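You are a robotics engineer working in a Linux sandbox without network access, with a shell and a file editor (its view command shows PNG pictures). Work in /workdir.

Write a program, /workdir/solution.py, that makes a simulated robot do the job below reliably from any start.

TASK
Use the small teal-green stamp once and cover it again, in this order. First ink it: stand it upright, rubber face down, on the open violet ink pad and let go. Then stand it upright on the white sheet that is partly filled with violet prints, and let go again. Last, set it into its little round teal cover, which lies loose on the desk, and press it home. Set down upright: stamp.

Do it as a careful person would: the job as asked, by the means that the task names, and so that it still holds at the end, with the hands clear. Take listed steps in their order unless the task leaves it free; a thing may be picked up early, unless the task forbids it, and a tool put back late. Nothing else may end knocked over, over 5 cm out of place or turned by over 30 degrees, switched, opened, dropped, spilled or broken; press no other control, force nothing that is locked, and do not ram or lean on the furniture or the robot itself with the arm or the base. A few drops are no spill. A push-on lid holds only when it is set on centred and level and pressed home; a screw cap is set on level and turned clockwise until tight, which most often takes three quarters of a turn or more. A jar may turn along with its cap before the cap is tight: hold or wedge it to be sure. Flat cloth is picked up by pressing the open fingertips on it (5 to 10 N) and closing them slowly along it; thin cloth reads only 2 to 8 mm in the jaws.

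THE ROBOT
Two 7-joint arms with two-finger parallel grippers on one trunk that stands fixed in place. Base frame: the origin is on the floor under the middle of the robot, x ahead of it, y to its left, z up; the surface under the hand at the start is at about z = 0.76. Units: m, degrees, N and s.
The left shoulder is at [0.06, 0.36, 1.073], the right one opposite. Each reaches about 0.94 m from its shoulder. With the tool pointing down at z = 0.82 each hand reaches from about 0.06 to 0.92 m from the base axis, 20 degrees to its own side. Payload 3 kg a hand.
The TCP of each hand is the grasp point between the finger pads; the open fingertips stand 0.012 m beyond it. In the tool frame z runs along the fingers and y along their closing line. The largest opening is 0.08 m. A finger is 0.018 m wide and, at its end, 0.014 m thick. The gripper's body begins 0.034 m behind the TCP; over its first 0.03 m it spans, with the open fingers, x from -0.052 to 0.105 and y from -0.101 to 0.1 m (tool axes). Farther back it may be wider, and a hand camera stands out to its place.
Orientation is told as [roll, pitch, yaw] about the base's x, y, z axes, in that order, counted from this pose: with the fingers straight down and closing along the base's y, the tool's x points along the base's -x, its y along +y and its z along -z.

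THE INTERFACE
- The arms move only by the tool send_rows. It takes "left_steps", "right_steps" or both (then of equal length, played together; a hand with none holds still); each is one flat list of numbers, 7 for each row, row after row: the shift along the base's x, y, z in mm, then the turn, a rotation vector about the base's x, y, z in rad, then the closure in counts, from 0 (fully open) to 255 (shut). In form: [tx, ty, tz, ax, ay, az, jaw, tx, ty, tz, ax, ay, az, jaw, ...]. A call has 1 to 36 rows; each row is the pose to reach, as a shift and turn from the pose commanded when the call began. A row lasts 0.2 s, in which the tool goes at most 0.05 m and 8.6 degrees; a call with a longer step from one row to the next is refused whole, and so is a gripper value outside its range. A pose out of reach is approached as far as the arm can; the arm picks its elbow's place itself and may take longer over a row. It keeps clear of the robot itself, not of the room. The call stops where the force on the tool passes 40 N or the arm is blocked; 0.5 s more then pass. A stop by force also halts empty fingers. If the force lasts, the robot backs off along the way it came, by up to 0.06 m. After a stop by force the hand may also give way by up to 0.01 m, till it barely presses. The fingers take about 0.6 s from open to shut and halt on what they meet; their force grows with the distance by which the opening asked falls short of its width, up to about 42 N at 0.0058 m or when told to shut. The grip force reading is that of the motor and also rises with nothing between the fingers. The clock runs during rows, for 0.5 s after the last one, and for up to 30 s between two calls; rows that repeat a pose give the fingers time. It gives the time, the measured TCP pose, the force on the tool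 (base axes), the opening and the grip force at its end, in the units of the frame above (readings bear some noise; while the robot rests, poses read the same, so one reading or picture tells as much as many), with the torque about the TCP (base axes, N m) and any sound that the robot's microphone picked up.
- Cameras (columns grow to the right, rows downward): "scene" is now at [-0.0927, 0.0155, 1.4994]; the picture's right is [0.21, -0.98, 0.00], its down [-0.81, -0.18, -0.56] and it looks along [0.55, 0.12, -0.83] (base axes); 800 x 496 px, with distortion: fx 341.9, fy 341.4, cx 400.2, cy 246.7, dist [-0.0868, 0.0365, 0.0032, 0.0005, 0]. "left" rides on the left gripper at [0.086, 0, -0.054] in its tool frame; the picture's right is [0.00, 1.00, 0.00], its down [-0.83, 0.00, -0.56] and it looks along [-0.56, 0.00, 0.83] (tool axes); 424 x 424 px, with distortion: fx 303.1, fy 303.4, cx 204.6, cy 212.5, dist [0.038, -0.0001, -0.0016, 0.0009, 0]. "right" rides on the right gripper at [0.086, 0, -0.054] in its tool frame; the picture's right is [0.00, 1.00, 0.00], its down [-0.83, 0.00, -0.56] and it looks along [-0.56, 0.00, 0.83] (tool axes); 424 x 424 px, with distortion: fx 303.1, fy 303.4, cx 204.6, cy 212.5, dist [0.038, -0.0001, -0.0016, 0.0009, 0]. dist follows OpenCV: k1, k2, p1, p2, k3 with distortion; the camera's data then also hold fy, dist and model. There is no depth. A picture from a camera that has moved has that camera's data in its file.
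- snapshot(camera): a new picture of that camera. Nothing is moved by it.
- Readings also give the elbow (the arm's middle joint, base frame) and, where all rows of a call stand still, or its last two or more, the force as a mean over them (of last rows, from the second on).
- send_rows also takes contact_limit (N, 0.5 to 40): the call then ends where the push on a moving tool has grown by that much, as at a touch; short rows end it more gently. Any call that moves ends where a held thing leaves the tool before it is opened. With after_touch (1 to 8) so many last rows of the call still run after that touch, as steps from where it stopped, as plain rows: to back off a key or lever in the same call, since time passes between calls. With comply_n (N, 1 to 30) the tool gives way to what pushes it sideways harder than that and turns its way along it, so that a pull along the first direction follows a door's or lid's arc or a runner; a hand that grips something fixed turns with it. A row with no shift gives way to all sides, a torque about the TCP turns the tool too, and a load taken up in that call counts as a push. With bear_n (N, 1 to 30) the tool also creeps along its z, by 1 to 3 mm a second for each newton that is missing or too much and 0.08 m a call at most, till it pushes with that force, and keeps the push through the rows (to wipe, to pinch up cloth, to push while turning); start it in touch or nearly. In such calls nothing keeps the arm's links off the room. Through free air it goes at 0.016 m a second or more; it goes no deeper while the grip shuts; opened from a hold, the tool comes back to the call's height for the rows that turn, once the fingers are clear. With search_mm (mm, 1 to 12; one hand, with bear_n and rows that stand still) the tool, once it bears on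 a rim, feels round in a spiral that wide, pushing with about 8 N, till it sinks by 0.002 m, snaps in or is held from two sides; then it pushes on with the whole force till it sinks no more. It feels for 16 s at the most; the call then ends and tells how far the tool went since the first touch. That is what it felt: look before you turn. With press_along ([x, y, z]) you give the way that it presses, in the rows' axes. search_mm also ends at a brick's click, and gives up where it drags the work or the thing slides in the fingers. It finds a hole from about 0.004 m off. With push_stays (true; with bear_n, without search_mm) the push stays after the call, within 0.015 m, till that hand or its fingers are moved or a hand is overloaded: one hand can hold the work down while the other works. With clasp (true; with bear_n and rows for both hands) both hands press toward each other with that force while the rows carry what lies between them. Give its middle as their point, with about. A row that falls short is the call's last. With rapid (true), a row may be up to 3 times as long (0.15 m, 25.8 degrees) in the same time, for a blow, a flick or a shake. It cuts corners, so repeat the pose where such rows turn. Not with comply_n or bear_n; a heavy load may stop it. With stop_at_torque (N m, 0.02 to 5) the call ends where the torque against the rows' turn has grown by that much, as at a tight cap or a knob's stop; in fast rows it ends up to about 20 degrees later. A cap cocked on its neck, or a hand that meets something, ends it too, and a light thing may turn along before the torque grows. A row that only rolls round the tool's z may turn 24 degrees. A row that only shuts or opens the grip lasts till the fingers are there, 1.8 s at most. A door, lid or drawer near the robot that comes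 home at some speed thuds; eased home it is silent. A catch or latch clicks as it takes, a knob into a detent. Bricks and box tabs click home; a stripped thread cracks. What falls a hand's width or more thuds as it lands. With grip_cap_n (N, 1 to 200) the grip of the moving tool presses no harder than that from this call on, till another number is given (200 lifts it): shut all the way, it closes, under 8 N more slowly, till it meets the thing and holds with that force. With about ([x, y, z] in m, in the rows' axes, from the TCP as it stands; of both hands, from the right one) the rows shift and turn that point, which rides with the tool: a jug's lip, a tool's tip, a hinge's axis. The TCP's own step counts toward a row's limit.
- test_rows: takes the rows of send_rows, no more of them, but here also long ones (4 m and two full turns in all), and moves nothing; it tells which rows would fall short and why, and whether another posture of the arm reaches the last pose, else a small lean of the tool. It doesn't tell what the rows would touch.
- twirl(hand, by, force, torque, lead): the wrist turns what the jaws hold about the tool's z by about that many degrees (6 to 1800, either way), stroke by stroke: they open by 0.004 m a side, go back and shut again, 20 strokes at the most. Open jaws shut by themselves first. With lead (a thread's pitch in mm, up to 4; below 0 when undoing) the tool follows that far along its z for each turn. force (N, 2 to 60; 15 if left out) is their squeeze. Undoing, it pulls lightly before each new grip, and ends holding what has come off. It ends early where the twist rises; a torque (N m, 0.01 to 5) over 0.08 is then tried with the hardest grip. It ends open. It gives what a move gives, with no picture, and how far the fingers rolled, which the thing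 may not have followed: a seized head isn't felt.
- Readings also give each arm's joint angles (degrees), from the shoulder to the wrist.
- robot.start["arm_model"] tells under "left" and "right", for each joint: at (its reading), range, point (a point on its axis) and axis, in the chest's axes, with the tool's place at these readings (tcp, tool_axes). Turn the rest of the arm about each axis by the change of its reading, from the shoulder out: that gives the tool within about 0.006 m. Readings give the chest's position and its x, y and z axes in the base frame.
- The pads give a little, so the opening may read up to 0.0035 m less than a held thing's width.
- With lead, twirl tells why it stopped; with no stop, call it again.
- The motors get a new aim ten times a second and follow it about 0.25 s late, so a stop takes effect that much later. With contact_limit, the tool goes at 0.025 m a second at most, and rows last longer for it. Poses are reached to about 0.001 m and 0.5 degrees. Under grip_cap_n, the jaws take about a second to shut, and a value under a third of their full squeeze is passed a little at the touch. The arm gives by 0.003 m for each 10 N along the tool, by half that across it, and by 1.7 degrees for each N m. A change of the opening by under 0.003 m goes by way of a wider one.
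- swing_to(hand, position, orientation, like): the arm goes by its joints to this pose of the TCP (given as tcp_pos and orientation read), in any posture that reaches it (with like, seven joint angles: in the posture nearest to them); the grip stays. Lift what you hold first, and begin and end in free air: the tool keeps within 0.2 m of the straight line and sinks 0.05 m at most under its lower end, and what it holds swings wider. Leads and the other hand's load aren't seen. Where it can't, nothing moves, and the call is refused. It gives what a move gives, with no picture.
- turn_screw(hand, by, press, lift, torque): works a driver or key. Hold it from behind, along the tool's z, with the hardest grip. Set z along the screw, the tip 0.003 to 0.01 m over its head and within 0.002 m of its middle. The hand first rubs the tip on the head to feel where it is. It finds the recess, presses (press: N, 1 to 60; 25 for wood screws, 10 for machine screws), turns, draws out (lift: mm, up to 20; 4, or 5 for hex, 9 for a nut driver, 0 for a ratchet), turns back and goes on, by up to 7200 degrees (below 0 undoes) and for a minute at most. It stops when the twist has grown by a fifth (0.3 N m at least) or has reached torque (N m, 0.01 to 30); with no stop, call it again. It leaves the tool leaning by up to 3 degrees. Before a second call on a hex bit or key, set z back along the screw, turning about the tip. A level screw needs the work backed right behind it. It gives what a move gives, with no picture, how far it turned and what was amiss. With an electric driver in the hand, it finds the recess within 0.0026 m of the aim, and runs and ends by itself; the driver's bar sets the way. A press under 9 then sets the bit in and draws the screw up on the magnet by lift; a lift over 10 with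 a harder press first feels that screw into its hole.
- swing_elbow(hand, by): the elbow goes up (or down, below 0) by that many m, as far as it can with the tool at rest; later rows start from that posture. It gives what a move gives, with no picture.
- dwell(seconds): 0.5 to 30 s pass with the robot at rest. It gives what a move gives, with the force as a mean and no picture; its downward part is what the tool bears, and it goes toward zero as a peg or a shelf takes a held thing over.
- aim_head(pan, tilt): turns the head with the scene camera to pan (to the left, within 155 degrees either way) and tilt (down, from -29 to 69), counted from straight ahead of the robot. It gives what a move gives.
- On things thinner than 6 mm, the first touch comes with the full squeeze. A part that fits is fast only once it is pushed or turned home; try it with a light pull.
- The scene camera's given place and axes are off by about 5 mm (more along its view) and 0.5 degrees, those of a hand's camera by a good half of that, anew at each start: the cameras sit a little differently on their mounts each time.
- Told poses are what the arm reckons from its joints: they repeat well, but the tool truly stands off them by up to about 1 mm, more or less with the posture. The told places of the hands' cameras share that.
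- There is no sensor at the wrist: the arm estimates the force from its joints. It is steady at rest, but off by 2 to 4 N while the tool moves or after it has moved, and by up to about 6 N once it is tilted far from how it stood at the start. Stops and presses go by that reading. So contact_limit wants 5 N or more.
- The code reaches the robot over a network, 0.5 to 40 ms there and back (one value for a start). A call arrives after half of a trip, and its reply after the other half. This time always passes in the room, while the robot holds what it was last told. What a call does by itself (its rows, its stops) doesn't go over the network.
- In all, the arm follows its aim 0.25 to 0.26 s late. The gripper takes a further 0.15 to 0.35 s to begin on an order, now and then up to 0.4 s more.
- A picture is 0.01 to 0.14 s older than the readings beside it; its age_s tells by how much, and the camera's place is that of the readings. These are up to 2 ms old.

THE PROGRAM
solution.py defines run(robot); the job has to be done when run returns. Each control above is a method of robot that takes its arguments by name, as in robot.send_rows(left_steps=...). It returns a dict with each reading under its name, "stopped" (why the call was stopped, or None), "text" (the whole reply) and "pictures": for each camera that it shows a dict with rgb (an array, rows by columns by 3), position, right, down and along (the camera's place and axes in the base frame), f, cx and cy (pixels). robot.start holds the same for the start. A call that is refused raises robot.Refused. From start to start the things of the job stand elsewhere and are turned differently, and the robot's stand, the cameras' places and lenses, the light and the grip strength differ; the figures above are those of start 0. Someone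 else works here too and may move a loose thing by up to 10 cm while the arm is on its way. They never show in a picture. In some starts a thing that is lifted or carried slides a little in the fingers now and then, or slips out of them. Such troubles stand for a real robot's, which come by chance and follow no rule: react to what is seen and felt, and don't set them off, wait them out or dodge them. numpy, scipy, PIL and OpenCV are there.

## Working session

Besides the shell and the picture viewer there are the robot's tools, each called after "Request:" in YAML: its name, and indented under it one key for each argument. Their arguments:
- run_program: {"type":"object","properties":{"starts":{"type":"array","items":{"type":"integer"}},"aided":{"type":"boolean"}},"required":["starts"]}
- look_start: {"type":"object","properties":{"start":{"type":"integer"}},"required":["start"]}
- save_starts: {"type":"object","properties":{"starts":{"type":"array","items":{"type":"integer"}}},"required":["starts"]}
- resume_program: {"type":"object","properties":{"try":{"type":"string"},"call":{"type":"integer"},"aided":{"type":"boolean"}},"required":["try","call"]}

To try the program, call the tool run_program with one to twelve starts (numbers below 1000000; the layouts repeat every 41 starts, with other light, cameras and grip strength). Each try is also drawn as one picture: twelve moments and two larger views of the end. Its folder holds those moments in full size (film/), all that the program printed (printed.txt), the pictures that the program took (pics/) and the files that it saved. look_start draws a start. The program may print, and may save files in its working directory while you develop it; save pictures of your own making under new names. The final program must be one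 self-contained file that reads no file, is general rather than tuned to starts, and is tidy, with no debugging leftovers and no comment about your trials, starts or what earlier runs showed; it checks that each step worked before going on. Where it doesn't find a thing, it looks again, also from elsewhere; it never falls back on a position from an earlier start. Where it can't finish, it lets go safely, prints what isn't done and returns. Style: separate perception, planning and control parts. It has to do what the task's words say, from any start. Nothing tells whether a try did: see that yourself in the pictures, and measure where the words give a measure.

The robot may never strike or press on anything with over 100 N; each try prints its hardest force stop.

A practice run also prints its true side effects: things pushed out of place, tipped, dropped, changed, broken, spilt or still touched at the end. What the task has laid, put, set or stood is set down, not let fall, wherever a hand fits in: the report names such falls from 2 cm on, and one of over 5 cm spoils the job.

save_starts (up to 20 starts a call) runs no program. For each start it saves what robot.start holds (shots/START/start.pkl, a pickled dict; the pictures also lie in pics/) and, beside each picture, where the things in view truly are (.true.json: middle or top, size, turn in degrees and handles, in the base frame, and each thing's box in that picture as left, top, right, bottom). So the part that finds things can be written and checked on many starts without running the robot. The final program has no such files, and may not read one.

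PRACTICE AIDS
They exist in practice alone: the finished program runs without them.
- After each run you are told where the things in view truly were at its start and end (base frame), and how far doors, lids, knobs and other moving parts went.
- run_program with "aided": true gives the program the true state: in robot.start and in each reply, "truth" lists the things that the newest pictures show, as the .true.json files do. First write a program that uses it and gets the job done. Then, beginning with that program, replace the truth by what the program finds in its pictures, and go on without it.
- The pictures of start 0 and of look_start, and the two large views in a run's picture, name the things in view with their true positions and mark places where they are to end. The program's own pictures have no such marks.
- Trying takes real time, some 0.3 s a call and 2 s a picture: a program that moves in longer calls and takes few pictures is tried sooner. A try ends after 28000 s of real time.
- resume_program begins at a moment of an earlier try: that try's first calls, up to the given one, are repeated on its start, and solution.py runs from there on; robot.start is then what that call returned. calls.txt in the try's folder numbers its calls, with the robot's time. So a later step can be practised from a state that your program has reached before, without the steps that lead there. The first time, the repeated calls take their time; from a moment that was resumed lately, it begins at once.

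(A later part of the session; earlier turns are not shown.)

```bash
cd /workdir && ls && wc -l src/*.py && cat build.sh && cat harness.py && cat src/00_head.py src/50_arm.py
```

```text
__pycache__
base.py
build.sh
crop.py
dev.py
e1.py
e2.py
e3.py
geo.py
harness.py
kin.py
mont.py
moves.py
pics
runs
sheet.py
shots
solution.py
src
start0
t1.py
t10.py
t11.py
t12.py
t13.py
t14.py
t15.py
t16.py
t2.py
t3.py
t4.py
t5.py
t6.py
t7.py
t8.py
t9.py
tab.py
v
   60 src/00_head.py
  148 src/10_view.py
  107 src/20_desk.py
   43 src/25_calib.py
  252 src/30_teal.py
   81 src/40_flat.py
   68 src/45_things.py
  138 src/50_arm.py
  297 src/60_plan.py
  142 src/70_hand.py
  329 src/80_job.py
 1665 total
#!/bin/bash
cd /workdir
if [ "$1" = final ]; then cat src/*.py > solution.py
elif [ -n "$1" ]; then cat src/*.py $1 harness.py > solution.py
else cat src/*.py harness.py > solution.py; fi
python3 -m py_compile solution.py && wc -l solution.py


# ---- practice only ----
import pickle as _pickle, time as _time, traceback as _traceback
np.set_printoptions(precision=1, suppress=True, linewidth=200)
_REC = [None]
_DBG = open('debug.txt', 'w'); _print = print
def _dbg(x): _print(x, file=_DBG, flush=True)
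def print(x): _dbg(x); (None if x.startswith('Done') else _print('%d %s' % (len(_REC[0].log) - 1, x)))
class _Recorder:
    def __init__(s, robot):
        s._r = robot; s.start = robot.start; s.Refused = robot.Refused; s.log = [('start', {}, s._strip(robot.start))]
        s.truth = {}; s._note(robot.start)
    def _strip(s, reply):
        r = dict(reply); r['pictures'] = {c: {k: v for k, v in p.items() if k != 'rgb'} for c, p in reply.get('pictures', {}).items()}
        return r
    def _note(s, reply):
        t = reply.get('truth') or []
        for x in (t['things'] if isinstance(t, dict) else t): s.truth[x['name']] = x
    def __getattr__(s, name):
        f = getattr(s._r, name)
        def call(**k):
            r = f(**k); s.log.append((name, k, s._strip(r))); s._note(r)
            extra = [x for x in r['text'].split('\n') if x.startswith(('heard', 'stopped')) or 'reach' in x]
            if extra and name != 'swing_elbow': _dbg('   [%d %s] %s' % (len(s.log) - 1, name, ' | '.join(x[:90] for x in extra)))
            return r
        return call
def _err(piece, name):
    t = _REC[0].truth.get(name)
    return '' if not t or piece is None else 'err %s true tilt %s' % (1000 * (piece.middle - t['centre']), t.get('tilt'))
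def _wrap(cls, name, after):
    f = getattr(cls, name)
    def g(self, *a, **k):
        r = f(self, *a, **k); _dbg('  %3d %s %s' % (len(_REC[0].log) - 1, name, after(self, r, *a))); return r
    setattr(cls, name, g)
def _held(j, r):
    s = j.carried
    return 'foot %s axis %s sup %.2f open %.1f z %.1f tilt %.1f %s' % (1000 * j.held.foot, 57.3 * j.held.axis[:2], s.support, 1000 * j.hand.reading('opening'), 1000 * (s.foot[2] - DESK_Z), s.tilt, _err(s, 'teal smile stamp'))
_wrap(Job, 'look_holding', _held)
_wrap(Job, 'calibrate', lambda j, r, *a: None if j.hand.correction is None else 1000 * j.hand.correction)
_wrap(Job, 'plan_carry', lambda j, c, t: '%s pitch %d>%d yaw %d>%d z %.3f cost %d' % (j.hand.name, c.transfer[0, 4], c.transfer[-1, 4], c.transfer[0, 3], c.transfer[-1, 3], c.transfer[0, 2], c.cost))
Stamp.find = Cover.find = TealThing.find
_wrap(Stamp, 'find', lambda s, r, *a: 'stamp %s' % r + (' %s tilt %d sup %.2f %s' % (1000 * s.place, s.piece.tilt, s.piece.support, _err(s.piece, 'teal smile stamp')) if r else ''))
_wrap(Cover, 'find', lambda s, r, *a: 'cover %s' % r + (' %s sup %.2f %s' % (1000 * s.place, s.piece.support, _err(s.piece, 'cover of the teal stamp')) if r else ''))
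_wrap(Pad, 'find', lambda s, r, *a: 'pad %s' % r + (' %s' % (1000 * s.place) if r else ''))
_wrap(Sheet, 'find', lambda s, r, *a: 'sheet %s' % r + (' %s' % (1000 * s.place) if r else ''))
_wrap(Hand, 'touch_down', lambda h, r, *a: '%s z %.1f F %s' % (r, 1000 * (h.pose[2] - DESK_Z), h.reading('ft_force')))
_wrap(Hand, 'dab', lambda h, r, *a: '%s z %.1f F %s' % (r, 1000 * (h.pose[2] - DESK_Z), _REC[0].log[-2][2][h.name + '_ft_force']))
_run = run
def run(robot):
    rec = _REC[0] = _Recorder(robot); t = _time.process_time()
    try: _run(rec)
    except Exception: print(_traceback.format_exc())
    finally:
        print('calls, pictures %d, cpu %.0f' % (sum(n == 'snapshot' for n, _, _ in rec.log), _time.process_time() - t))
        _pickle.dump(rec.log, open('log.pkl', 'wb'))
"""Ink the teal stamp, print it on the sheet and press it into its cover.

The file has four parts: perception (pictures to places), planning (places to
arm paths), control (paths to robot calls) and the job that strings them together.
Lengths are in metres and angles in degrees, in the robot's base frame.
"""
from dataclasses import dataclass, replace

import cv2
import numpy as np
from scipy import ndimage
from scipy.optimize import least_squares
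from scipy.spatial.transform import Rotation

# ----------------------------------------------------------------------------
# What is known beforehand: the desk's height and the shapes of the things
# ----------------------------------------------------------------------------
DESK_Z = 0.76
UP = np.array([0.0, 0.0, 1.0])

# Bodies of revolution, as (height over the foot, radius).
STAMP_PROFILE = np.array([
    (0.0, 8.6), (2.0, 9.9), (4.0, 12.1), (6.0, 12.7), (8.0, 12.75), (10.0, 12.1), (13.0, 11.0),
    (16.0, 10.2), (20.0, 9.3), (26.0, 8.4), (33.0, 7.5), (38.6, 7.0), (39.3, 6.6)]) / 1000
COVER_PROFILE = np.array([(0.0, 12.5), (2.9, 12.8), (5.7, 12.85)]) / 1000
INKED_HEIGHT = 0.012       # up to here the inked stamp has the pad's colour
LYING_HEIGHT = 0.0105      # of the stamp's middle, when it lies on its side
LYING_SLOPE = 10.5
COVER_FLOOR = 0.002
COVER_RIM = 0.006
COVERED_PROFILE = np.vstack([COVER_PROFILE, STAMP_PROFILE[STAMP_PROFILE[:, 0] > 0.003] + (COVER_FLOOR, 0)])
PAD_SIZE = (0.095, 0.064)
PAD_HEIGHT = 0.012
SHEET_SIZE = (0.297, 0.210)
SURVEY_WIDTH = 1.0


class Trouble(Exception):
    """A step cannot go on in the way that it was begun."""


def unit(v):
    return v / np.linalg.norm(v, axis=-1, keepdims=True)


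def heading(degrees):
    """Level unit vectors that point the given way."""
    a = np.radians(degrees)
    return np.stack([np.cos(a), np.sin(a), np.zeros_like(a)], -1)


def bearing(v):
    return np.degrees(np.arctan2(v[..., 1], v[..., 0]))


def apart(a, b):
    """The distance between points as seen from above."""
    return np.linalg.norm(a[..., :2] - b[..., :2], axis=-1)


# ----------------------------------------------------------------------------
# Planning: the arm's kinematics and shape
# A pose is [x, y, z, yaw, pitch, roll] of the TCP. The yaw counts whole turns, and a
# positive pitch raises the camera's side of the hand.
# ----------------------------------------------------------------------------
TOOL_DOWN = np.diag([-1.0, 1.0, -1.0])
CAMERA_IN_TOOL = np.array([0.086, 0.0, -0.054])
CAMERA_LEAN = 34.0
LEAST_ELBOW_BEND = 22.0
FULL_OPENING = 0.08
GRASP_OPENING = 0.05
LYING_OPENING = 0.036


def tool_axes(pose):
    pose = np.asarray(pose, float)
    turn = Rotation.from_euler("ZYX", pose[..., 3:].reshape(-1, 3), degrees=True).as_matrix()
    return turn.reshape(pose.shape[:-1] + (3, 3)) @ TOOL_DOWN


def make_poses(position, yaw, pitch=0.0, roll=0.0):
    position = np.asarray(position, float)
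    return np.stack(np.broadcast_arrays(*np.moveaxis(position, -1, 0), yaw, pitch, roll), -1).astype(float)


def shifted(pose, by):
    return pose + make_poses(by, 0.0)


def box_corners(xs, ys, zs):
    return np.array([(x, y, z) for x in xs for y in ys for z in zs])


def finger_solids(opening, slack=0.0):
    """Convex pieces that enclose the fingers, in the tool frame."""
    solids = []
    for side in (-1, 1):
        inner = opening / 2 - 0.001
        tip = box_corners((-0.010, 0.010), side * (inner + np.array([0, 0.017])), (-0.009, 0.013))
        root = box_corners((-0.012, 0.012), side * (inner + np.array([0.012, 0.030])), (-0.036,))
        knee = box_corners((-0.010, 0.010), side * (inner + np.array([0.004, 0.021])), (-0.008,))
        solids += [tip, np.vstack([root, knee])]
    return [corners + slack * np.sign(corners - corners.mean(0)) for corners in solids]


def with_radius(centres, radius):
    return np.column_stack([centres, np.full(len(centres), radius)])


# Balls (x, y, z, radius) in the tool frame: palm, the box on its back, camera, flange and its plug.
HAND_BALLS = np.vstack([
    with_radius(box_corners((-0.022, 0.0, 0.022), np.linspace(-0.098, 0.098, 9), (-0.038,)), 0.004),
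    with_radius(box_corners((-0.012, 0.012), (-0.085, 0.085), (-0.085,)), 0.021),
    with_radius(box_corners((-0.051,), (-0.017, 0.0, 0.017), (-0.043, -0.08)), 0.002),
    with_radius(box_corners((0.093,), (0.0,), (-0.059,)), 0.021),
    with_radius(box_corners((-0.015, 0.015), (-0.075, 0.075), (-0.12,)), 0.025),
    with_radius(box_corners((0.0,), (0.0,), (-0.125, -0.155, -0.19, -0.22, -0.25)), 0.05)])
# Balls (back from the wrist, toward the trunk, radius) and (along the elbow's axis, radius).
FOREARM_BALLS = np.array([(0, -0.005, 0.052), (0, 0.04, 0.055), (0, 0.085, 0.05), (0.07, 0.09, 0.042),
                          (0.14, 0.06, 0.048), (0.2, 0.02, 0.06), (0.26, 0, 0.06), (0.32, 0, 0.06)])
ELBOW_BALLS = np.array([(-0.06, 0.062), (0.06, 0.062)])


def finger_balls(opening):
    return np.vstack([with_radius(box_corners((0.0,), np.array([-1, 1]) * (opening / 2 + out), (z,)), 0.011)
                      for out, z in ((0.007, 0.003), (0.018, -0.022))])


def cross_matrix(v):
    return np.cross(np.eye(3), v)


class Arm:
    """Kinematics of one arm for many postures at once (rows of joint angles in rad)."""

    def __init__(self, model, chest_position, chest_axes):
        chest = np.array(chest_axes, float).T
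        self.zero = np.radians(model["at"])
        self.limits = np.radians(model["range"])
        self.limits[3, 0] = np.radians(LEAST_ELBOW_BEND)
        self.points = np.array(model["point"]) @ chest.T + chest_position
        self.axes = unit(np.array(model["axis"]) @ chest.T)
        self.tcp = chest @ model["tcp"] + chest_position
        self.tool = Rotation.from_matrix(chest @ np.array(model["tool_axes"]).T).as_matrix()
        self.shoulder = self.points[0]
        self.side = np.sign(self.shoulder[1])
        self.forearm_sign = np.sign(self.axes[4] @ (self.points[4] - self.points[3]))
        self.flange_depth = (self.tcp - self.points[5]) @ self.tool[:, 2]
        flange = self.tcp - self.flange_depth * self.tool[:, 2]
        self.span = np.linalg.norm(np.diff([*self.points[[1, 3, 5]], flange], axis=0), axis=1).sum()
        self.crosses = [(cross_matrix(axis), cross_matrix(axis) @ cross_matrix(axis)) for axis in self.axes]

    def forward(self, q):
        """TCP, tool axes, and a point on each joint's axis with that axis."""
        turn, shift = np.tile(np.eye(3), (len(q), 1, 1)), np.zeros((len(q), 3))
        points, axes = [], []
        for point, axis, (once, twice), angle in zip(self.points, self.axes, self.crosses, (q - self.zero).T):
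            points.append(turn @ point + shift)
            axes.append(turn @ axis)
            angle = angle[:, None, None]
            turn = turn @ (np.eye(3) + np.sin(angle) * once + (1 - np.cos(angle)) * twice)
            shift = points[-1] - turn @ point
        return turn @ self.tcp + shift, turn @ self.tool, np.stack(points, 1), np.stack(axes, 1)

    def follow(self, q, poses, steps=2):
        """The nearest postures that give the poses, as the robot picks them, with their frames and misses."""
        wanted = tool_axes(poses)
        for step in range(steps + 1):
            frames = tcp, tool, points, axes = self.forward(q)
            twist = 0.5 * np.cross(tool, wanted, axis=1).sum(2)
            miss = np.hstack([poses[:, :3] - tcp, twist])
            if step == steps:
                return q, frames, np.linalg.norm(miss[:, :3], axis=1) + 0.1 * np.linalg.norm(twist, axis=1)
            jacobian = np.concatenate([np.cross(axes, tcp[:, None] - points), axes], 2)
            normal = jacobian.transpose(0, 2, 1) @ jacobian + 2e-5 * np.eye(6)
            change = (jacobian @ np.linalg.solve(normal, miss[..., None]))[..., 0]
            q = np.clip(q + np.clip(change, -0.4, 0.4), *self.limits.T)

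    def may_reach(self, poses):
        """False for poses that are plainly too far away."""
        flange = poses[:, :3] - self.flange_depth * tool_axes(poses)[:, :, 2]
        return np.linalg.norm(flange - self.shoulder, axis=1) < self.span

    def slack(self, q):
        """How many degrees each posture is from the nearest end of a joint's range."""
        return np.degrees(np.minimum(q - self.limits[:, 0], self.limits[:, 1] - q).min(1))

    def balls(self, frames, tip_balls):
        """Centres and radii of balls that enclose the arm; those of tip_balls come first."""
        tcp, tool, points, axes = frames
        own = np.vstack([tip_balls, HAND_BALLS])
        back, inward = -self.forearm_sign * axes[:, None, 4], -self.side * axes[:, None, 5]
        centres = [tcp[:, None] + own[:, :3] @ tool.transpose(0, 2, 1),
                   points[:, None, 4] + FOREARM_BALLS[:, :1] * back + FOREARM_BALLS[:, 1:2] * inward,
                   points[:, None, 3] + ELBOW_BALLS[:, :1] * axes[:, None, 3]]
        return np.concatenate(centres, 1), np.concatenate([own[:, -1], FOREARM_BALLS[:, -1], ELBOW_BALLS[:, -1]])
```

```bash
cd /workdir && cat src/60_plan.py src/70_hand.py
```

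```text
# ----------------------------------------------------------------------------
# Planning: clear paths
# A path is an array of poses, joined by straight lines.
# ----------------------------------------------------------------------------
LOW_THINGS = 0.013          # anything flat may lie anywhere on the desk, up to this height
WALL_DOUBT = 0.012
AMPLE_MARGIN = 0.04
UNREACHED = -9.0
CRUISE_HEIGHT = 0.10
HOVER = 0.055
GRASP_HEIGHT = 0.030
CARRY_HEIGHTS = (0.026, 0.062)
YAWS = np.arange(-270.0, 271.0, 15.0)
GRASP_PITCHES = (0.0, 18.0, -18.0, -25.0, 32.0, 44.0)
LYING_GRASP_HEIGHT = 0.0165
RIGHTING_PITCHES = ((-22.0, 58.0), (41.0, -36.0))      # as far as the desk lets the hand turn


class Obstacles:
    """The desk with its walls, and a map of the heights of the tall things on it."""

    def __init__(self, desk, patch=None, heights=None):
        self.desk = desk
        self.patch = patch or Patch.covering(desk.corners(SURVEY_WIDTH), 0.004)
        self.heights = np.zeros((self.patch.rows, self.patch.cols)) if heights is None else heights
        if self.heights.any():
            cells, nearest = ndimage.distance_transform_edt(self.heights == 0, return_indices=True)
            self.distance, self.top = cells * self.patch.cell, DESK_Z + self.heights[tuple(nearest)]
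        else:
            self.distance, self.top = np.ones_like(self.heights), self.heights

    def changed(self, place, radius, height):
        """The same with another height inside a circle."""
        inside = apart(self.patch.places(), place) < radius
        return Obstacles(self.desk, self.patch, np.where(inside, height, self.heights))

    def to_tall_things(self, points):
        row, col = (np.clip(np.round(i).astype(int), 0, n - 1)
                    for i, n in zip(self.patch.index(points), self.heights.shape))
        return np.hypot(self.distance[row, col], np.maximum(points[..., 2] - self.top[row, col], 0))

    def margin(self, centres, radii, tips):
        """Free room around sets of balls. The first few, the tips, may come down to the desk."""
        walls = self.desk.room(centres) - radii - WALL_DOUBT
        things = 2.5 * (self.to_tall_things(centres) - radii)
        floor = 3.0 * (centres[..., 2] - radii - DESK_Z - LOW_THINGS)[:, tips:]
        return np.minimum(np.minimum(walls, things).min(1), floor.min(1))


def leg_lengths(paths):
    """How long each straight piece takes, in full-speed rows."""
    legs = np.diff(paths, axis=-2)
    return np.maximum(np.linalg.norm(legs[..., :3], axis=-1) / 0.04, np.linalg.norm(legs[..., 3:], axis=-1) / 8.0)


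def as_paths(*poses):
    return np.stack(np.broadcast_arrays(*poses), -2)


def placed(poses, position):
    return np.concatenate([np.broadcast_to(position, poses[..., :3].shape), poses[..., 3:]], -1)


def raised(poses, z):
    return shifted(poses, np.maximum(z - poses[..., 2:3], 0) * UP)


def risk(margin):
    return np.where(margin > 0, 60 * (1 - np.minimum(margin / AMPLE_MARGIN, 1)) ** 2, np.inf)


@dataclass(frozen=True)
class Carry:
    """How to take the stamp and move it."""
    approach: np.ndarray        # path that ends over the grasp
    transfer: np.ndarray        # path of the lifted stamp
    cost: float


class Planner:
    """Chooses paths for one arm, as it stands, by following them with a model of the arm."""

    def __init__(self, arm, joints, pose, opening, obstacles):
        self.arm, self.joints, self.pose, self.obstacles = arm, joints, pose, obstacles
        self.fingers = finger_balls(opening)

    def margins(self, q, frames, tips, obstacles):
        room = obstacles.margin(*self.arm.balls(frames, tips), len(tips))
        return np.minimum(room, AMPLE_MARGIN * (self.arm.slack(q) - 1) / 12)

    def trace(self, q, paths, tips, obstacles):
        """The postures at the ends of paths, and the margins on the way and at the ends.

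        A path that begins in a tight spot is judged by how much tighter it gets.
        """
        q = np.broadcast_to(q, (len(paths), 7)).copy()
        last = self.margins(q, self.arm.forward(q), tips, obstacles)
        credit, least = np.maximum(0.004 - last, 0), np.full(len(q), AMPLE_MARGIN)
        live = np.ones(len(q), bool)
        for begin, end, length in zip(paths[:, :-1].swapaxes(0, 1), paths[:, 1:].swapaxes(0, 1), leg_lengths(paths).T):
            count = np.ceil(1.4 * length)
            for step in range(1, int(count.max(initial=0)) + 1):
                on = np.flatnonzero(live & (step <= count))
                if len(on):
                    poses = begin[on] + (step / count[on])[:, None] * (end - begin)[on]
                    q[on], frames, miss = self.arm.follow(q[on], poses)
                    live[on] = miss < 0.002
                    last[on] = self.margins(q[on], frames, tips, obstacles)
                    least[on] = np.minimum(least[on], last[on] + credit[on])
        return q, np.where(live, least, UNREACHED), np.where(live, last, UNREACHED)

    def is_clear(self, *poses):
        return self.trace(self.joints, as_paths(self.pose, *poses)[None], self.fingers, self.obstacles)[1][0] > 0

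    def ways(self, goals):
        """Paths to the goals: straight over the top, then with the turn made early, late or at roomy places."""
        desk = self.obstacles.desk
        start = np.broadcast_to(self.pose, goals.shape)
        first, last = raised(start, DESK_Z + CRUISE_HEIGHT), raised(goals, DESK_Z + CRUISE_HEIGHT)
        ahead, left = desk.local(self.pose[:3])
        aside = min(left, desk.wall - 0.3)
        beside, inner, behind, outer = (desk.place(a, b, max(first[0, 2], DESK_Z + height)) for a, b, height in (
            (ahead, aside, 0.2), (desk.near + 0.1, aside, 0.2),
            (desk.near - 0.12, left, 0.34), (desk.near - 0.09, aside, 0.34)))
        middles = [(first, last), (placed(goals, first[:, :3]), last), (first, placed(start, last[:, :3])),
                   (placed(start, beside), placed(goals, beside)), (placed(start, inner), placed(goals, inner)),
                   (placed(goals, inner), last), (placed(start, inner), last),
                   (placed(start, behind), placed(start, outer))]
        return np.array([as_paths(start, first, *middle, last, goals) for middle in middles])

    def reach(self, goals):
        """For each goal the best path, the posture at its end and its cost."""
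        ways = self.ways(goals)
        length = leg_lengths(ways).sum(-1)
        q, cost = np.zeros(length.shape + (7,)), np.full(length.shape, np.inf)
        q[0], least, last = self.trace(self.joints, ways[0], self.fingers, self.obstacles)
        cost[0] = length[0] + risk(least)
        hopeful = length + np.where(last == UNREACHED, 0, risk(last)) < cost[0] - 2
        hopeful[0] = False
        hopeful &= self.arm.may_reach(goals)
        q[hopeful], least, _ = self.trace(self.joints, ways[hopeful], self.fingers, self.obstacles)
        cost[hopeful] = length[hopeful] + risk(least)
        best = np.argmin(cost, 0), np.arange(len(goals))
        return ways[best], q[best], cost[best]

    def route(self, goals, dislike=0.0):
        """The path to the best of some goals, or None."""
        paths, _, cost = self.reach(goals)
        cost = cost + dislike
        return paths[np.argmin(cost)] if np.isfinite(cost).any() else None

    def route_to_view(self, point, distance, lean=10.0, turn=0.0):
        """A path to a pose whose camera sees the point from that distance, or None.

        It looks about lean degrees off the vertical, and turn degrees off the way from the shoulder.
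        """
        yaw = bearing(point - self.arm.shoulder) + turn
        leans, offs = (a.ravel() for a in np.meshgrid(lean + np.arange(0, 37, 12), np.arange(-105, 106, 15)))
        turns = make_poses(np.zeros(3), yaw + offs, CAMERA_LEAN - leans)
        along = np.array([-np.sin(np.radians(CAMERA_LEAN)), 0, np.cos(np.radians(CAMERA_LEAN))])
        goals = shifted(turns, point - tool_axes(turns) @ (CAMERA_IN_TOOL + distance * along))
        return self.route(goals, 0.6 * (leans - lean) + 0.3 * np.abs(offs))

    def route_to_rest(self, outward):
        """A path to a high pose in front of the shoulder, as nearly that far to the arm's own side as it can be."""
        offs = np.arange(0.0, 0.36, 0.07)
        places = self.arm.shoulder + [0.36, 0, 0.03] + np.outer(self.arm.side * (outward - offs), [0, 1, 0])
        return self.route(make_poses(places, 0.0), 150 * offs)

    def stances(self, grasps, around):
        """Approach paths, postures and costs of some poses that hold the stamp."""
        hovers = shifted(grasps, HOVER * UP)
        paths, q, cost = self.reach(hovers)
        on = np.isfinite(cost)
        q[on], least, _ = self.trace(q[on], as_paths(hovers, grasps)[on], finger_balls(GRASP_OPENING), around)
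        cost[on] += risk(least)
        return paths, q, cost

    def transfers(self, q, grasps, ends, around):
        """For each pair of grasp and end pose the best way between them, and its cost.

        The stamp stays low and over the desk where it can, so that little comes of a slip.
        """
        sideways = np.cross(UP, unit(ends[0, :3] - grasps[0, :3] + 1e-6))
        detours = np.array([(share, turned, aside) for share in (0.3, 0.7) for turned in (share, 0.0, 1.0)
                            for aside in (0.0, -0.05, 0.05, -0.1, 0.1, -0.16, 0.16)])
        pair = np.repeat(np.arange(len(grasps)), len(detours))
        share, turned, aside = np.tile(detours, (len(grasps), 1)).T[..., None]
        first, change = grasps[pair], (ends - grasps)[pair]
        middles = placed(first + turned * change, (first + share * change)[:, :3] + aside * sideways)
        tips = np.vstack([finger_balls(0.02), held_stamp_balls(grasps[0])])
        for height in CARRY_HEIGHTS:
            lifted = raised(as_paths(grasps[pair], middles, ends[pair]), DESK_Z + height + GRASP_HEIGHT)
            paths = np.concatenate([grasps[pair, None], lifted, ends[pair, None]], 1)
            _, least, _ = self.trace(q[pair], paths, tips, around)
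            cost = leg_lengths(paths).sum(1) + risk(least) + 40 * ~around.desk.holds(middles[:, :3], 0.05)
            if np.isfinite(cost).any():
                break
        best = np.argmin(cost.reshape(len(grasps), -1), 1) + len(detours) * np.arange(len(grasps))
        return lifted[best], cost[best] + 1000 * (height - CARRY_HEIGHTS[0])

    def carry(self, foot, goal, around):
        """The best way to bring the stamp from foot to goal, or None. Around leaves the stamp out."""
        best = None
        for pitch in GRASP_PITCHES:
            dislike = 0.5 * abs(pitch)
            if best and best.cost - leg_lengths(best.approach).sum() - leg_lengths(best.transfer).sum() < dislike:
                break
            grasps, ends = (make_poses(place + GRASP_HEIGHT * UP, YAWS, pitch) for place in (foot, goal))
            approaches, q, pick_cost = self.stances(grasps, around)
            if not np.isfinite(pick_cost).any():
                continue
            ways, _, place_cost = self.stances(ends, around)
            place_cost = place_cost - leg_lengths(ways).sum(1)
            guess = pick_cost[:, None] + place_cost + np.abs(YAWS[:, None] - YAWS) / 8.0
            pick, place = np.unravel_index(np.argsort(guess, None)[:min(12, np.isfinite(guess).sum())], guess.shape)
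            if len(pick):
                transfers, cost = self.transfers(q[pick], grasps[pick], ends[place], around)
                cost = cost + pick_cost[pick] + place_cost[place] + dislike
                i = np.argmin(cost)
                if cost[i] < (best.cost if best else np.inf):
                    best = Carry(approaches[pick[i]], transfers[i], cost[i])
        return best

    def righting(self, stamp, around):
        """The best way to take the lying stamp and turn it up so far that it settles on its face, or None."""
        best = None
        for pitch, end_pitch in RIGHTING_PITCHES:
            grasps = np.array([grasp_pose(stamp, yaw, pitch) for yaw in (-180.0, 180.0)])
            for grasp, approach, q, pick_cost in zip(grasps, *self.stances(grasps, around)):
                if np.isinf(pick_cost):
                    continue
                held = in_tool(stamp, grasp)
                turns = make_poses(np.zeros(3), grasp[3] + np.arange(-180.0, 181.0, 15.0), end_pitch)
                ends = np.array([resting_pose(turn, held, stamp.middle, stamp.level) for turn in turns])
                paths = as_paths(grasp, shifted(grasp, 0.02 * UP), shifted(ends, 0.015 * UP), ends)
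                _, least, _ = self.trace(q, paths, finger_balls(GRASP_OPENING), around)
                topple = stamp.middle - 0.07 * np.sign(end_pitch) * heading(ends[:, 3])
                cost = pick_cost + leg_lengths(paths).sum(1) + risk(least) + 40 * ~around.desk.holds(topple, 0.02)
                if cost.min() < (best.cost if best else np.inf):
                    best = Carry(approach, paths[np.argmin(cost), 1:], cost.min())
        return best

    def onward(self, goal):
        """The path that takes the lifted stamp to over a goal, or None."""
        turns = shifted(self.pose, goal + GRASP_HEIGHT * UP - self.pose[:3])
        for turn in (0.0, 30.0, 60.0, 100.0, 150.0):
            ends = turns + make_poses(np.zeros(3), np.unique([-turn, turn]))
            paths, cost = self.transfers(np.tile(self.joints, (len(ends), 1)), np.tile(self.pose, (len(ends), 1)),
                                         ends, self.obstacles)
            if np.isfinite(cost).any():
                return paths[np.argmin(cost)]
        return None


def held_stamp_balls(grasp):
    return with_radius(np.outer([-0.022, -0.008], UP @ tool_axes(grasp)), 0.013)


def in_tool(piece, pose):
    return piece.moved(tool_axes(pose).T, -pose[:3] @ tool_axes(pose))


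def in_base(piece, pose):
    return piece.moved(tool_axes(pose), pose[:3])


def grasp_pose(stamp, yaw, pitch):
    """The pose for gripping the stamp's neck. For a lying one the hand leans toward its top, which sets the yaw."""
    if not stamp.lying:
        return make_poses(stamp.foot + GRASP_HEIGHT * UP, yaw, pitch)
    across = bearing(np.sign(pitch) * stamp.axis)
    pose = make_poses(stamp.foot + GRASP_HEIGHT * stamp.axis, across + 360 * round((yaw - across) / 360), pitch)
    fingers = tool_axes(pose)[:, 2]
    return shifted(pose, fingers * (stamp.level + LYING_GRASP_HEIGHT - pose[2]) / fingers[2])


def resting_pose(pose, held, place, level):
    """The pose, turned like a given one, that has the held stamp's foot over a place and all but down on a level."""
    stamp = in_base(held, pose)
    return shifted(pose, np.append((place - stamp.foot)[:2], level + 0.002 - stamp.level))


def upright_pose(pose, held, foot):
    """The pose nearest to a given one that has the held stamp upright with its foot at a point."""
    axis = tool_axes(pose) @ held.axis
    about = np.cross(axis, UP)
    tool = Rotation.from_rotvec(unit(about + 1e-12) * np.arccos(np.clip(axis[2], -1, 1))).as_matrix() @ tool_axes(pose)
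    yaw, pitch, roll = Rotation.from_matrix(tool @ TOOL_DOWN).as_euler("ZYX", degrees=True)
    return make_poses(foot - tool @ held.foot, yaw + 360 * round((pose[3] - yaw) / 360), pitch, roll)


def peeking_pose(pose):
    """A pose close by from which the camera sees, past the held stamp, what lies under this one."""
    return shifted(pose, (0.006 + 0.0007 * max(pose[4], 0)) * heading(pose[3]))


# ----------------------------------------------------------------------------
# Control: the robot's calls
# ----------------------------------------------------------------------------
ROWS_A_CALL = 20
SETTLING_ROWS = 3
GRIP_FORCE = 25.0
TOUCH_FORCE = 6.0
CREEP = 0.025               # the pace at which a row is a millimetre long


class Body:
    """The robot with its latest readings."""

    def __init__(self, robot):
        self.robot, self.readings = robot, robot.start
        self.sounds = ""

    def act(self, control, **arguments):
        try:
            self.readings = getattr(self.robot, control)(**arguments)
        except self.robot.Refused as refusal:
            raise Trouble(f"the robot refused a move ({refusal})") from refusal
        self.sounds += "".join(line for line in self.readings["text"].splitlines() if line.startswith("heard"))
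        return self.readings

    def picture(self, camera):
        return View.of(self.robot.snapshot(camera=camera)["pictures"][camera])


class Hand:
    """One arm with its gripper and camera."""

    def __init__(self, body, name):
        start = body.robot.start
        self.body, self.name = body, name
        self.arm = Arm(start["arm_model"][name], start["chest position"], start["chest axes"])
        self.aim = np.zeros(6)
        self.aim = self.pose
        self.jaws = FULL_OPENING
        told, tool = View.of(start["pictures"][name]), tool_axes(self.pose)
        self.camera_place, self.camera_axes = (told.position - self.pose[:3]) @ tool, tool.T @ told.axes
        self.correction = None

    def reading(self, what):
        return self.body.readings[f"{self.name}_{what}"]

    @property
    def pose(self):
        """The measured pose, with as many whole turns of yaw as the aim has."""
        roll, pitch, yaw = self.reading("orientation")
        return make_poses(self.reading("tcp_pos"), yaw + 360 * round((self.aim[3] - yaw) / 360), pitch, roll)

    @property
    def holding(self):
        return self.jaws == 0 and self.reading("opening") > 0.010

    def planner(self, obstacles):
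        return Planner(self.arm, np.radians(self.reading("joint angles")), self.aim, self.reading("opening"), obstacles)

    def dress(self, view):
        """A picture of this hand's camera, placed by the measured pose and with the fingers blanked."""
        tcp, tool = self.pose[:3], tool_axes(self.pose)
        view = replace(view, position=tcp + tool @ self.camera_place, axes=tool @ self.camera_axes)
        if self.correction is not None:
            view = view.corrected(self.correction)
        slack = 0.004 if self.correction is None else 0.0
        return view.without([tcp + corners @ tool.T for corners in finger_solids(self.reading("opening"), slack)])

    def look(self):
        return self.dress(self.body.picture(self.name))

    def play(self, poses, **options):
        """Sends poses as rows. Tells why they were cut short, or None."""
        counts = float(np.clip(255 * (1 - self.jaws / FULL_OPENING), 0, 255))
        for first in range(0, len(poses), ROWS_A_CALL):
            part = np.array(poses[first:first + ROWS_A_CALL])
            turns = Rotation.from_matrix(tool_axes(part) @ tool_axes(self.aim).T).as_rotvec()
            rows = np.column_stack([1000 * (part[:, :3] - self.aim[:3]), turns, np.full(len(part), counts)])
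            stopped = self.body.act("send_rows", **{f"{self.name}_steps": rows.ravel().tolist()}, **options)["stopped"]
            self.aim = part[-1]
            if stopped:
                self.aim = self.pose
                return stopped
        return None

    def move(self, path, pace=1.0, settle=SETTLING_ROWS, **options):
        """Follows a path, halting briefly at its corners. Tells why it was cut short, or None."""
        poses, last = [], self.aim
        for goal in np.reshape(path, (-1, 6)):
            count = int(np.ceil(leg_lengths(np.array([last, goal]))[0] / pace - 1e-3))
            if count:
                poses += [*np.linspace(last, goal, count + 1)[1:], goal]
            last = goal
        return self.play(poses + [last] * settle, **options)

    def travel(self, path, pace=1.0, **options):
        """Follows a path through free air, and makes sure of having got there."""
        if path is None:
            raise Trouble(f"the {self.name} arm has no clear way")
        stopped = self.move(path, pace, **options)
        if stopped:
            raise Trouble(f"the {self.name} arm was {stopped}")
        miss, self.aim = np.linalg.norm((self.pose - self.aim)[:3]), self.pose
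        if miss > 0.004:
            raise Trouble(f"the {self.name} arm fell short")

    def feel_to(self, pose):
        """Goes slowly to a pose close to things. Tells whether it got there without a touch."""
        stopped = self.move(pose, 0.08, contact_limit=10.0)
        self.aim = self.pose
        return not stopped

    def open(self, width):
        self.jaws = width
        self.play([self.aim] * 5)

    def grip(self):
        """Shuts the jaws gently and tells the width of what they hold."""
        self.jaws = 0.0
        self.play([self.aim] * 7, grip_cap_n=GRIP_FORCE)
        return self.reading("opening")

    def touch_down(self, depth, force=TOUCH_FORCE):
        """Creeps down until it feels that force; False if there was nothing within that depth."""
        return bool(self.move(shifted(self.aim, -depth * UP), CREEP, settle=0, contact_limit=force))

    def dab(self, depth):
        """Pushes down in one stroke and eases off. Tells whether it met something firm.

        Paper creeps away under a lingering light touch, so none is made.
        """
        if self.play([shifted(self.aim, -depth * UP)]):
            return False
        give = self.pose[2] - self.aim[2]
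        self.play([shifted(self.aim, (give + 0.001) * UP)])
        return give > 0.002

    def raise_elbow(self):
        self.body.act("swing_elbow", hand=self.name, by=0.2)
        self.aim = self.pose
```

```bash
cd /workdir && cat src/80_job.py
```

```text
# ----------------------------------------------------------------------------
# The job
# ----------------------------------------------------------------------------
ATTEMPTS = 10
CARRY_PACE = 0.4
LINE_UP_GAP = 0.005
DAB_DEPTH = 0.006           # the arm gives by this much, and so presses with about 10 N
HOME_DEPTHS = (0.007, 0.013)
RIM_SHIFTS = np.array([(0, 0), (2, 0), (-2, 0), (0, 2), (0, -2)]) / 1000
CALIBRATION_LOOKS = ((0.26, 10.0, -45.0), (0.15, 34.0, -45.0), (0.15, 34.0, 45.0), (0.26, 22.0, 45.0))
CLOSE_LOOKS = ((0.22, 22.0, 0.0), (0.26, 32.0, 60.0), (0.26, 32.0, -60.0))


class Job:
    def __init__(self, robot):
        self.body = Body(robot)
        self.hand, self.other = Hand(self.body, "left"), Hand(self.body, "right")
        self.stamp, self.pad, self.sheet, self.cover = Stamp(), Pad(), Sheet(), Cover()
        self.map = None             # the obstacles, without the teal stamp
        self.grasped = None         # the stamp in the tool's frame, as it was gripped
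        self.held = None            # the same as it sits now
        self.rim_landings = 0
        self.capped = False

    @property
    def desk(self):
        return self.map.desk

    @property
    def carried(self):
        return in_base(self.held, self.hand.pose)

    def planner(self, hand=None):
        """A planner for an empty hand, which keeps clear of the stamp too."""
        obstacles = self.map
        if self.stamp.piece:
            top = self.stamp.piece.surface[..., 2].max()
            obstacles = obstacles.changed(self.stamp.piece.middle, 0.014, top - DESK_Z)
        return (hand or self.hand).planner(obstacles)

    # Looking around ---------------------------------------------------------
    def first_sight_of_desk(self):
        pictures = self.body.robot.start["pictures"]
        views = [View.of(pictures["scene"])] + [h.dress(View.of(pictures[h.name])) for h in (self.hand, self.other)]
        for pan in (0.0, 35.0, -35.0, None):
            desk = find_desk(views)
            if desk:
                return desk
            if pan is not None:
                self.body.act("aim_head", pan=pan, tilt=50.0)
                views.append(self.body.picture("scene"))
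        raise Trouble("the desk is not in sight")

    def looks(self, stations):
        """Views from those stations (point, distance, lean, turn) that the empty hand can get to."""
        for station in stations:
            path = self.planner().route_to_view(*station)
            if path is not None:
                self.hand.travel(path)
                yield self.hand.look()

    def row_of_stations(self, ahead, distance, lean=10.0, turn=0.0):
        desk = self.desk
        return [(desk.place(desk.near + ahead, desk.wall - aside), distance, lean, turn)
                for aside in np.arange(0.18, 0.63, 0.11)]

    def search(self, thing, near=None):
        """Looks for a thing near a point or where it was last seen, then all over the desk from several sides."""
        near = thing.place if near is None else near
        stations = [] if near is None else [(near, *look) for look in CLOSE_LOOKS]
        stations += self.row_of_stations(0.14, 0.3, 25.0, -50.0) + self.row_of_stations(0.38, 0.3, 25.0, 50.0)[::-1]
        stations += self.row_of_stations(0.25, 0.42, 20.0, 30.0)
        views = []
        for view in self.looks(stations):
            views.append(view)
            if thing.find(views[-5:], self.desk):
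                return
        raise Trouble(f"{thing.name} is nowhere to be seen")

    def calibrate(self, earlier=()):
        """Finds out how the camera sits on the hand, from views of the prints."""
        views = [*earlier, *self.looks((self.sheet.prints, *look) for look in CALIBRATION_LOOKS)]
        self.hand.correction = calibrate(views, self.sheet.prints)

    def make_room(self):
        """Parks the idle arm and brings the working one in front of the body."""
        self.other.travel(self.planner(self.other).route_to_rest(0.14))
        self.hand.travel(self.planner().route_to_rest(-0.14))
        self.hand.raise_elbow()

    def survey(self):
        self.map = Obstacles(self.first_sight_of_desk())
        self.make_room()
        views = list(self.looks(self.row_of_stations(0.25, 0.42)))
        self.map = Obstacles(find_desk(views) or self.desk)
        if not (views and self.sheet.find(views, self.desk)):
            self.search(self.sheet)
        self.calibrate(views[-2:])
        if self.hand.correction is not None:
            views = [view.corrected(self.hand.correction) for view in views]
        self.map = Obstacles(self.desk, self.map.patch, tall_things(views, self.desk, self.map.patch))
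        for view in views:
            for piece, _ in find_pieces(view, self.desk):
                self.map = self.map.changed(piece.middle, 0.024, 0.0)
        for thing in (self.pad, self.cover, self.stamp):
            if not (views and thing.find(views, self.desk)):
                self.search(thing)

    # Picking up -------------------------------------------------------------
    def plan_carry(self, plan):
        """What plan makes of the working hand's planner, after a change of hands if only the other is up to it."""
        carry = plan(self.planner())
        if carry is None and plan(self.planner(self.other)):
            self.hand, self.other = self.other, self.hand
            self.make_room()
            if self.hand.correction is None:
                self.calibrate()
            carry = plan(self.planner())
        if carry is None:
            raise Trouble("neither arm has a way to move the stamp")
        return carry

    def spot_stamp(self):
        """Makes sure that the stamp is still under the open hand, and gives the exact pose for gripping it."""
        expected = self.stamp.piece
        found = self.stamp.find([self.hand.look()], self.desk) and self.stamp.piece
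        if not found or apart(found.middle, expected.middle) > 0.012 or found.axis @ expected.axis < 0.95:
            raise Trouble("the stamp is not where it was")
        return grasp_pose(found, *self.hand.aim[3:5])

    def take(self, approach):
        hand = self.hand
        hand.jaws = LYING_OPENING if self.stamp.piece.lying else GRASP_OPENING
        hand.travel(approach)
        grasp = self.spot_stamp()
        hand.travel(shifted(grasp, 0.03 * UP), 0.5)
        if hand.feel_to(grasp):
            hand.feel_to(self.spot_stamp())
        elif not self.stamp.piece.lying:
            raise Trouble("the hand met something on its way down to the stamp")
        if not 0.012 < hand.grip() < 0.027:
            hand.open(GRASP_OPENING)
            raise Trouble("the fingers missed the stamp")
        self.grasped = self.held = in_tool(self.stamp.piece, hand.pose)

    def pick_up(self, target):
        """Takes the standing stamp and brings it to over the target."""
        carry = self.plan_carry(lambda planner: planner.carry(self.stamp.place, target.place, self.map))
        self.take(carry.approach)
        self.hand.travel([*carry.transfer[:-1], peeking_pose(carry.transfer[-1])], CARRY_PACE)

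    def stand_up(self):
        """Sets the lying stamp back on its face."""
        carry = self.plan_carry(lambda planner: planner.righting(self.stamp.piece, self.map))
        self.take(carry.approach)
        lying = self.stamp.piece
        end = resting_pose(carry.transfer[-1], self.held, lying.middle, lying.level)
        self.hand.travel([shifted(self.hand.aim, 0.02 * UP), shifted(end, 0.015 * UP)], CARRY_PACE)
        self.hand.feel_to(end)
        self.let_go(lying.level)
        if not self.stamp.find([self.hand.look()], self.desk) or self.stamp.piece.lying:
            raise Trouble("the stamp is not seen standing again")

    # Setting down -----------------------------------------------------------
    def look_holding(self):
        """Sees how the stamp sits in the fingers now. Gives the view with the stamp blanked."""
        view = self.hand.look()
        stamp = find_held_stamp(view, in_base(self.grasped, self.hand.pose))
        if stamp is None:
            self.put_back()
            raise Trouble("the stamp was not seen in the fingers")
        self.held = in_tool(stamp, self.hand.pose)
        return view.without([stamp.surface])

    def hover_over(self, place):
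        path = self.hand.planner(self.map).onward(place)
        if path is not None:
            self.hand.travel([*path[:-1], peeking_pose(path[-1])], CARRY_PACE)
        return path is not None

    def look_round(self, target):
        """Looks for the target under the lifted stamp, and then from a ring of places round about."""
        ring = iter(target.place + 0.08 * heading(np.arange(0.0, 360.0, 60.0)))
        views = [self.look_holding()]
        while not target.find(views, self.desk):
            if not any(self.hover_over(place) for place in ring):
                return False
            views.append(self.look_holding())
        return True

    def close_in(self, target):
        """Gets the stamp over the target as it lies now."""
        for _ in range(4):
            if not self.look_round(target):
                break
            if apart(self.hand.aim, peeking_pose(placed(self.hand.aim, target.place))) < 0.02:
                return
            if not self.hover_over(target.place):
                break
        self.put_back()
        self.search(target)
        raise Trouble(f"{target.name} had to be sought with an empty hand")

    def line_up(self, foot, tolerance):
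        """Holds the stamp upright with its foot at a point, making up for slides in the fingers."""
        hand = self.hand
        for _ in range(3):
            stamp = self.carried
            if apart(stamp.foot, foot) < tolerance and abs(stamp.foot[2] - foot[2]) < 0.002:
                return
            pose = upright_pose(hand.aim, self.held, foot)
            if stamp.tilt < 2 or not hand.planner(self.map).is_clear(pose):
                pose = shifted(hand.aim, foot - stamp.foot)
            if not hand.feel_to(pose):
                raise Trouble("the stamp was stopped before it was lined up")
            self.look_holding()

    def height_over(self, target):
        return self.carried.foot[2] - target.place[2]

    def press_on(self, target):
        """Presses the rubber face on the pad or the sheet."""
        self.line_up(target.place + LINE_UP_GAP * UP, 0.004)
        if not self.hand.dab(self.height_over(target) + DAB_DEPTH) or self.height_over(target) > 0.005:
            raise Trouble(f"{target.name} was not felt where it should be")

    def press_into_cover(self):
        """Sets the stamp into the cover, a little to one side after a landing on the rim, and presses till it snaps."""
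        hand, rim = self.hand, COVER_RIM - COVER_FLOOR
        aside = RIM_SHIFTS[self.rim_landings % len(RIM_SHIFTS)] @ heading(hand.aim[3] + np.array([0.0, 90.0]))
        self.line_up(self.cover.place + aside + (rim + LINE_UP_GAP) * UP, 0.001)
        self.body.sounds = ""
        if not hand.touch_down(rim + LINE_UP_GAP + 0.012) or not hand.holding:
            raise Trouble("the cover was not felt")
        if "snap" not in self.body.sounds:
            self.look_holding()
            if self.height_over(self.cover) > 0.0023:
                self.rim_landings += 1
                raise Trouble("the stamp came to rest on the cover's rim")
        for depth in HOME_DEPTHS:
            hand.dab(depth)
            self.capped = "snap" in self.body.sounds
            if self.capped:
                return
        self.rim_landings += 1
        raise Trouble("the cover did not snap on")

    def let_go(self, level):
        self.stamp.piece = Piece(COVERED_STAMP if self.capped else STAMP, np.append(self.carried.foot[:2], level), UP)
        self.hand.open(GRASP_OPENING)
        self.held = None
        self.hand.travel(shifted(self.hand.aim, HOVER * UP), 0.4)

    def put_back(self):
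        """Stands the held stamp where it came from, or else right where it is."""
        origin = self.stamp.piece
        if self.hover_over(origin.foot):
            self.hand.feel_to(resting_pose(self.hand.aim, self.held, origin.foot, origin.level))
        else:
            self.hand.touch_down(self.carried.level - DESK_Z + 0.01)
        self.let_go(origin.level)

    def confirm(self, target):
        seen = self.stamp.find([self.hand.look()], self.desk) and not self.stamp.piece.lying
        if not (seen and (self.capped or target.bears(self.stamp.piece))):
            raise Trouble(f"the stamp is not seen standing on {target.name}")

    # The steps --------------------------------------------------------------
    def back_off(self):
        """Lifts the hand clear, and finds the stamp again if the hand does not hold it."""
        hand = self.hand
        if hand.holding and not self.stamp.piece.lying:
            hand.travel(raised(hand.aim, hand.aim[2] + DESK_Z + CARRY_HEIGHTS[0] - self.carried.level), 0.3)
            return
        near = self.stamp.place
        if self.held:
            near, self.stamp.piece, self.held = np.append(hand.aim[:2], DESK_Z), None, None
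            hand.open(GRASP_OPENING)
        hand.travel(raised(hand.aim, DESK_Z + CRUISE_HEIGHT), 0.4)
        self.search(self.stamp, near)

    def set_on(self, target):
        if not self.hand.holding:
            self.pick_up(target)
        self.close_in(target)
        if target is self.cover:
            self.press_into_cover()
        else:
            self.press_on(target)
        self.let_go(DESK_Z if self.capped else target.place[2])

    def bring(self, target):
        """Stands the stamp on a target and lets go, trying again after what goes wrong."""
        for attempt in range(ATTEMPTS):
            try:
                if attempt:
                    self.back_off()
                if self.stamp.piece.lying:
                    self.stand_up()
                if not self.capped:
                    self.set_on(target)
                self.confirm(target)
                return
            except Trouble as trouble:
                print(f"On the way to {target.name}: {trouble}.")
        raise Trouble(f"{ATTEMPTS} attempts failed")

    def withdraw(self):
        """Leaves the stamp standing and the hands clear."""
        if self.hand.holding:
            self.put_back()
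        if self.map:
            self.hand.travel(self.planner().route_to_rest(-0.14))


def run(robot):
    job = Job(robot)
    steps = [("ink the stamp", job.pad), ("stamp the sheet", job.sheet), ("cover the stamp", job.cover)]
    try:
        job.survey()
        while steps:
            job.bring(steps[0][1])
            print(f"Done: {steps.pop(0)[0]}.")
    except Trouble as trouble:
        print(f"Gave up: {trouble}. Not done: {', '.join(step for step, _ in steps)}.")
    try:
        job.withdraw()
    except Trouble as trouble:
        print(f"The arm is not back at rest: {trouble}.")
```

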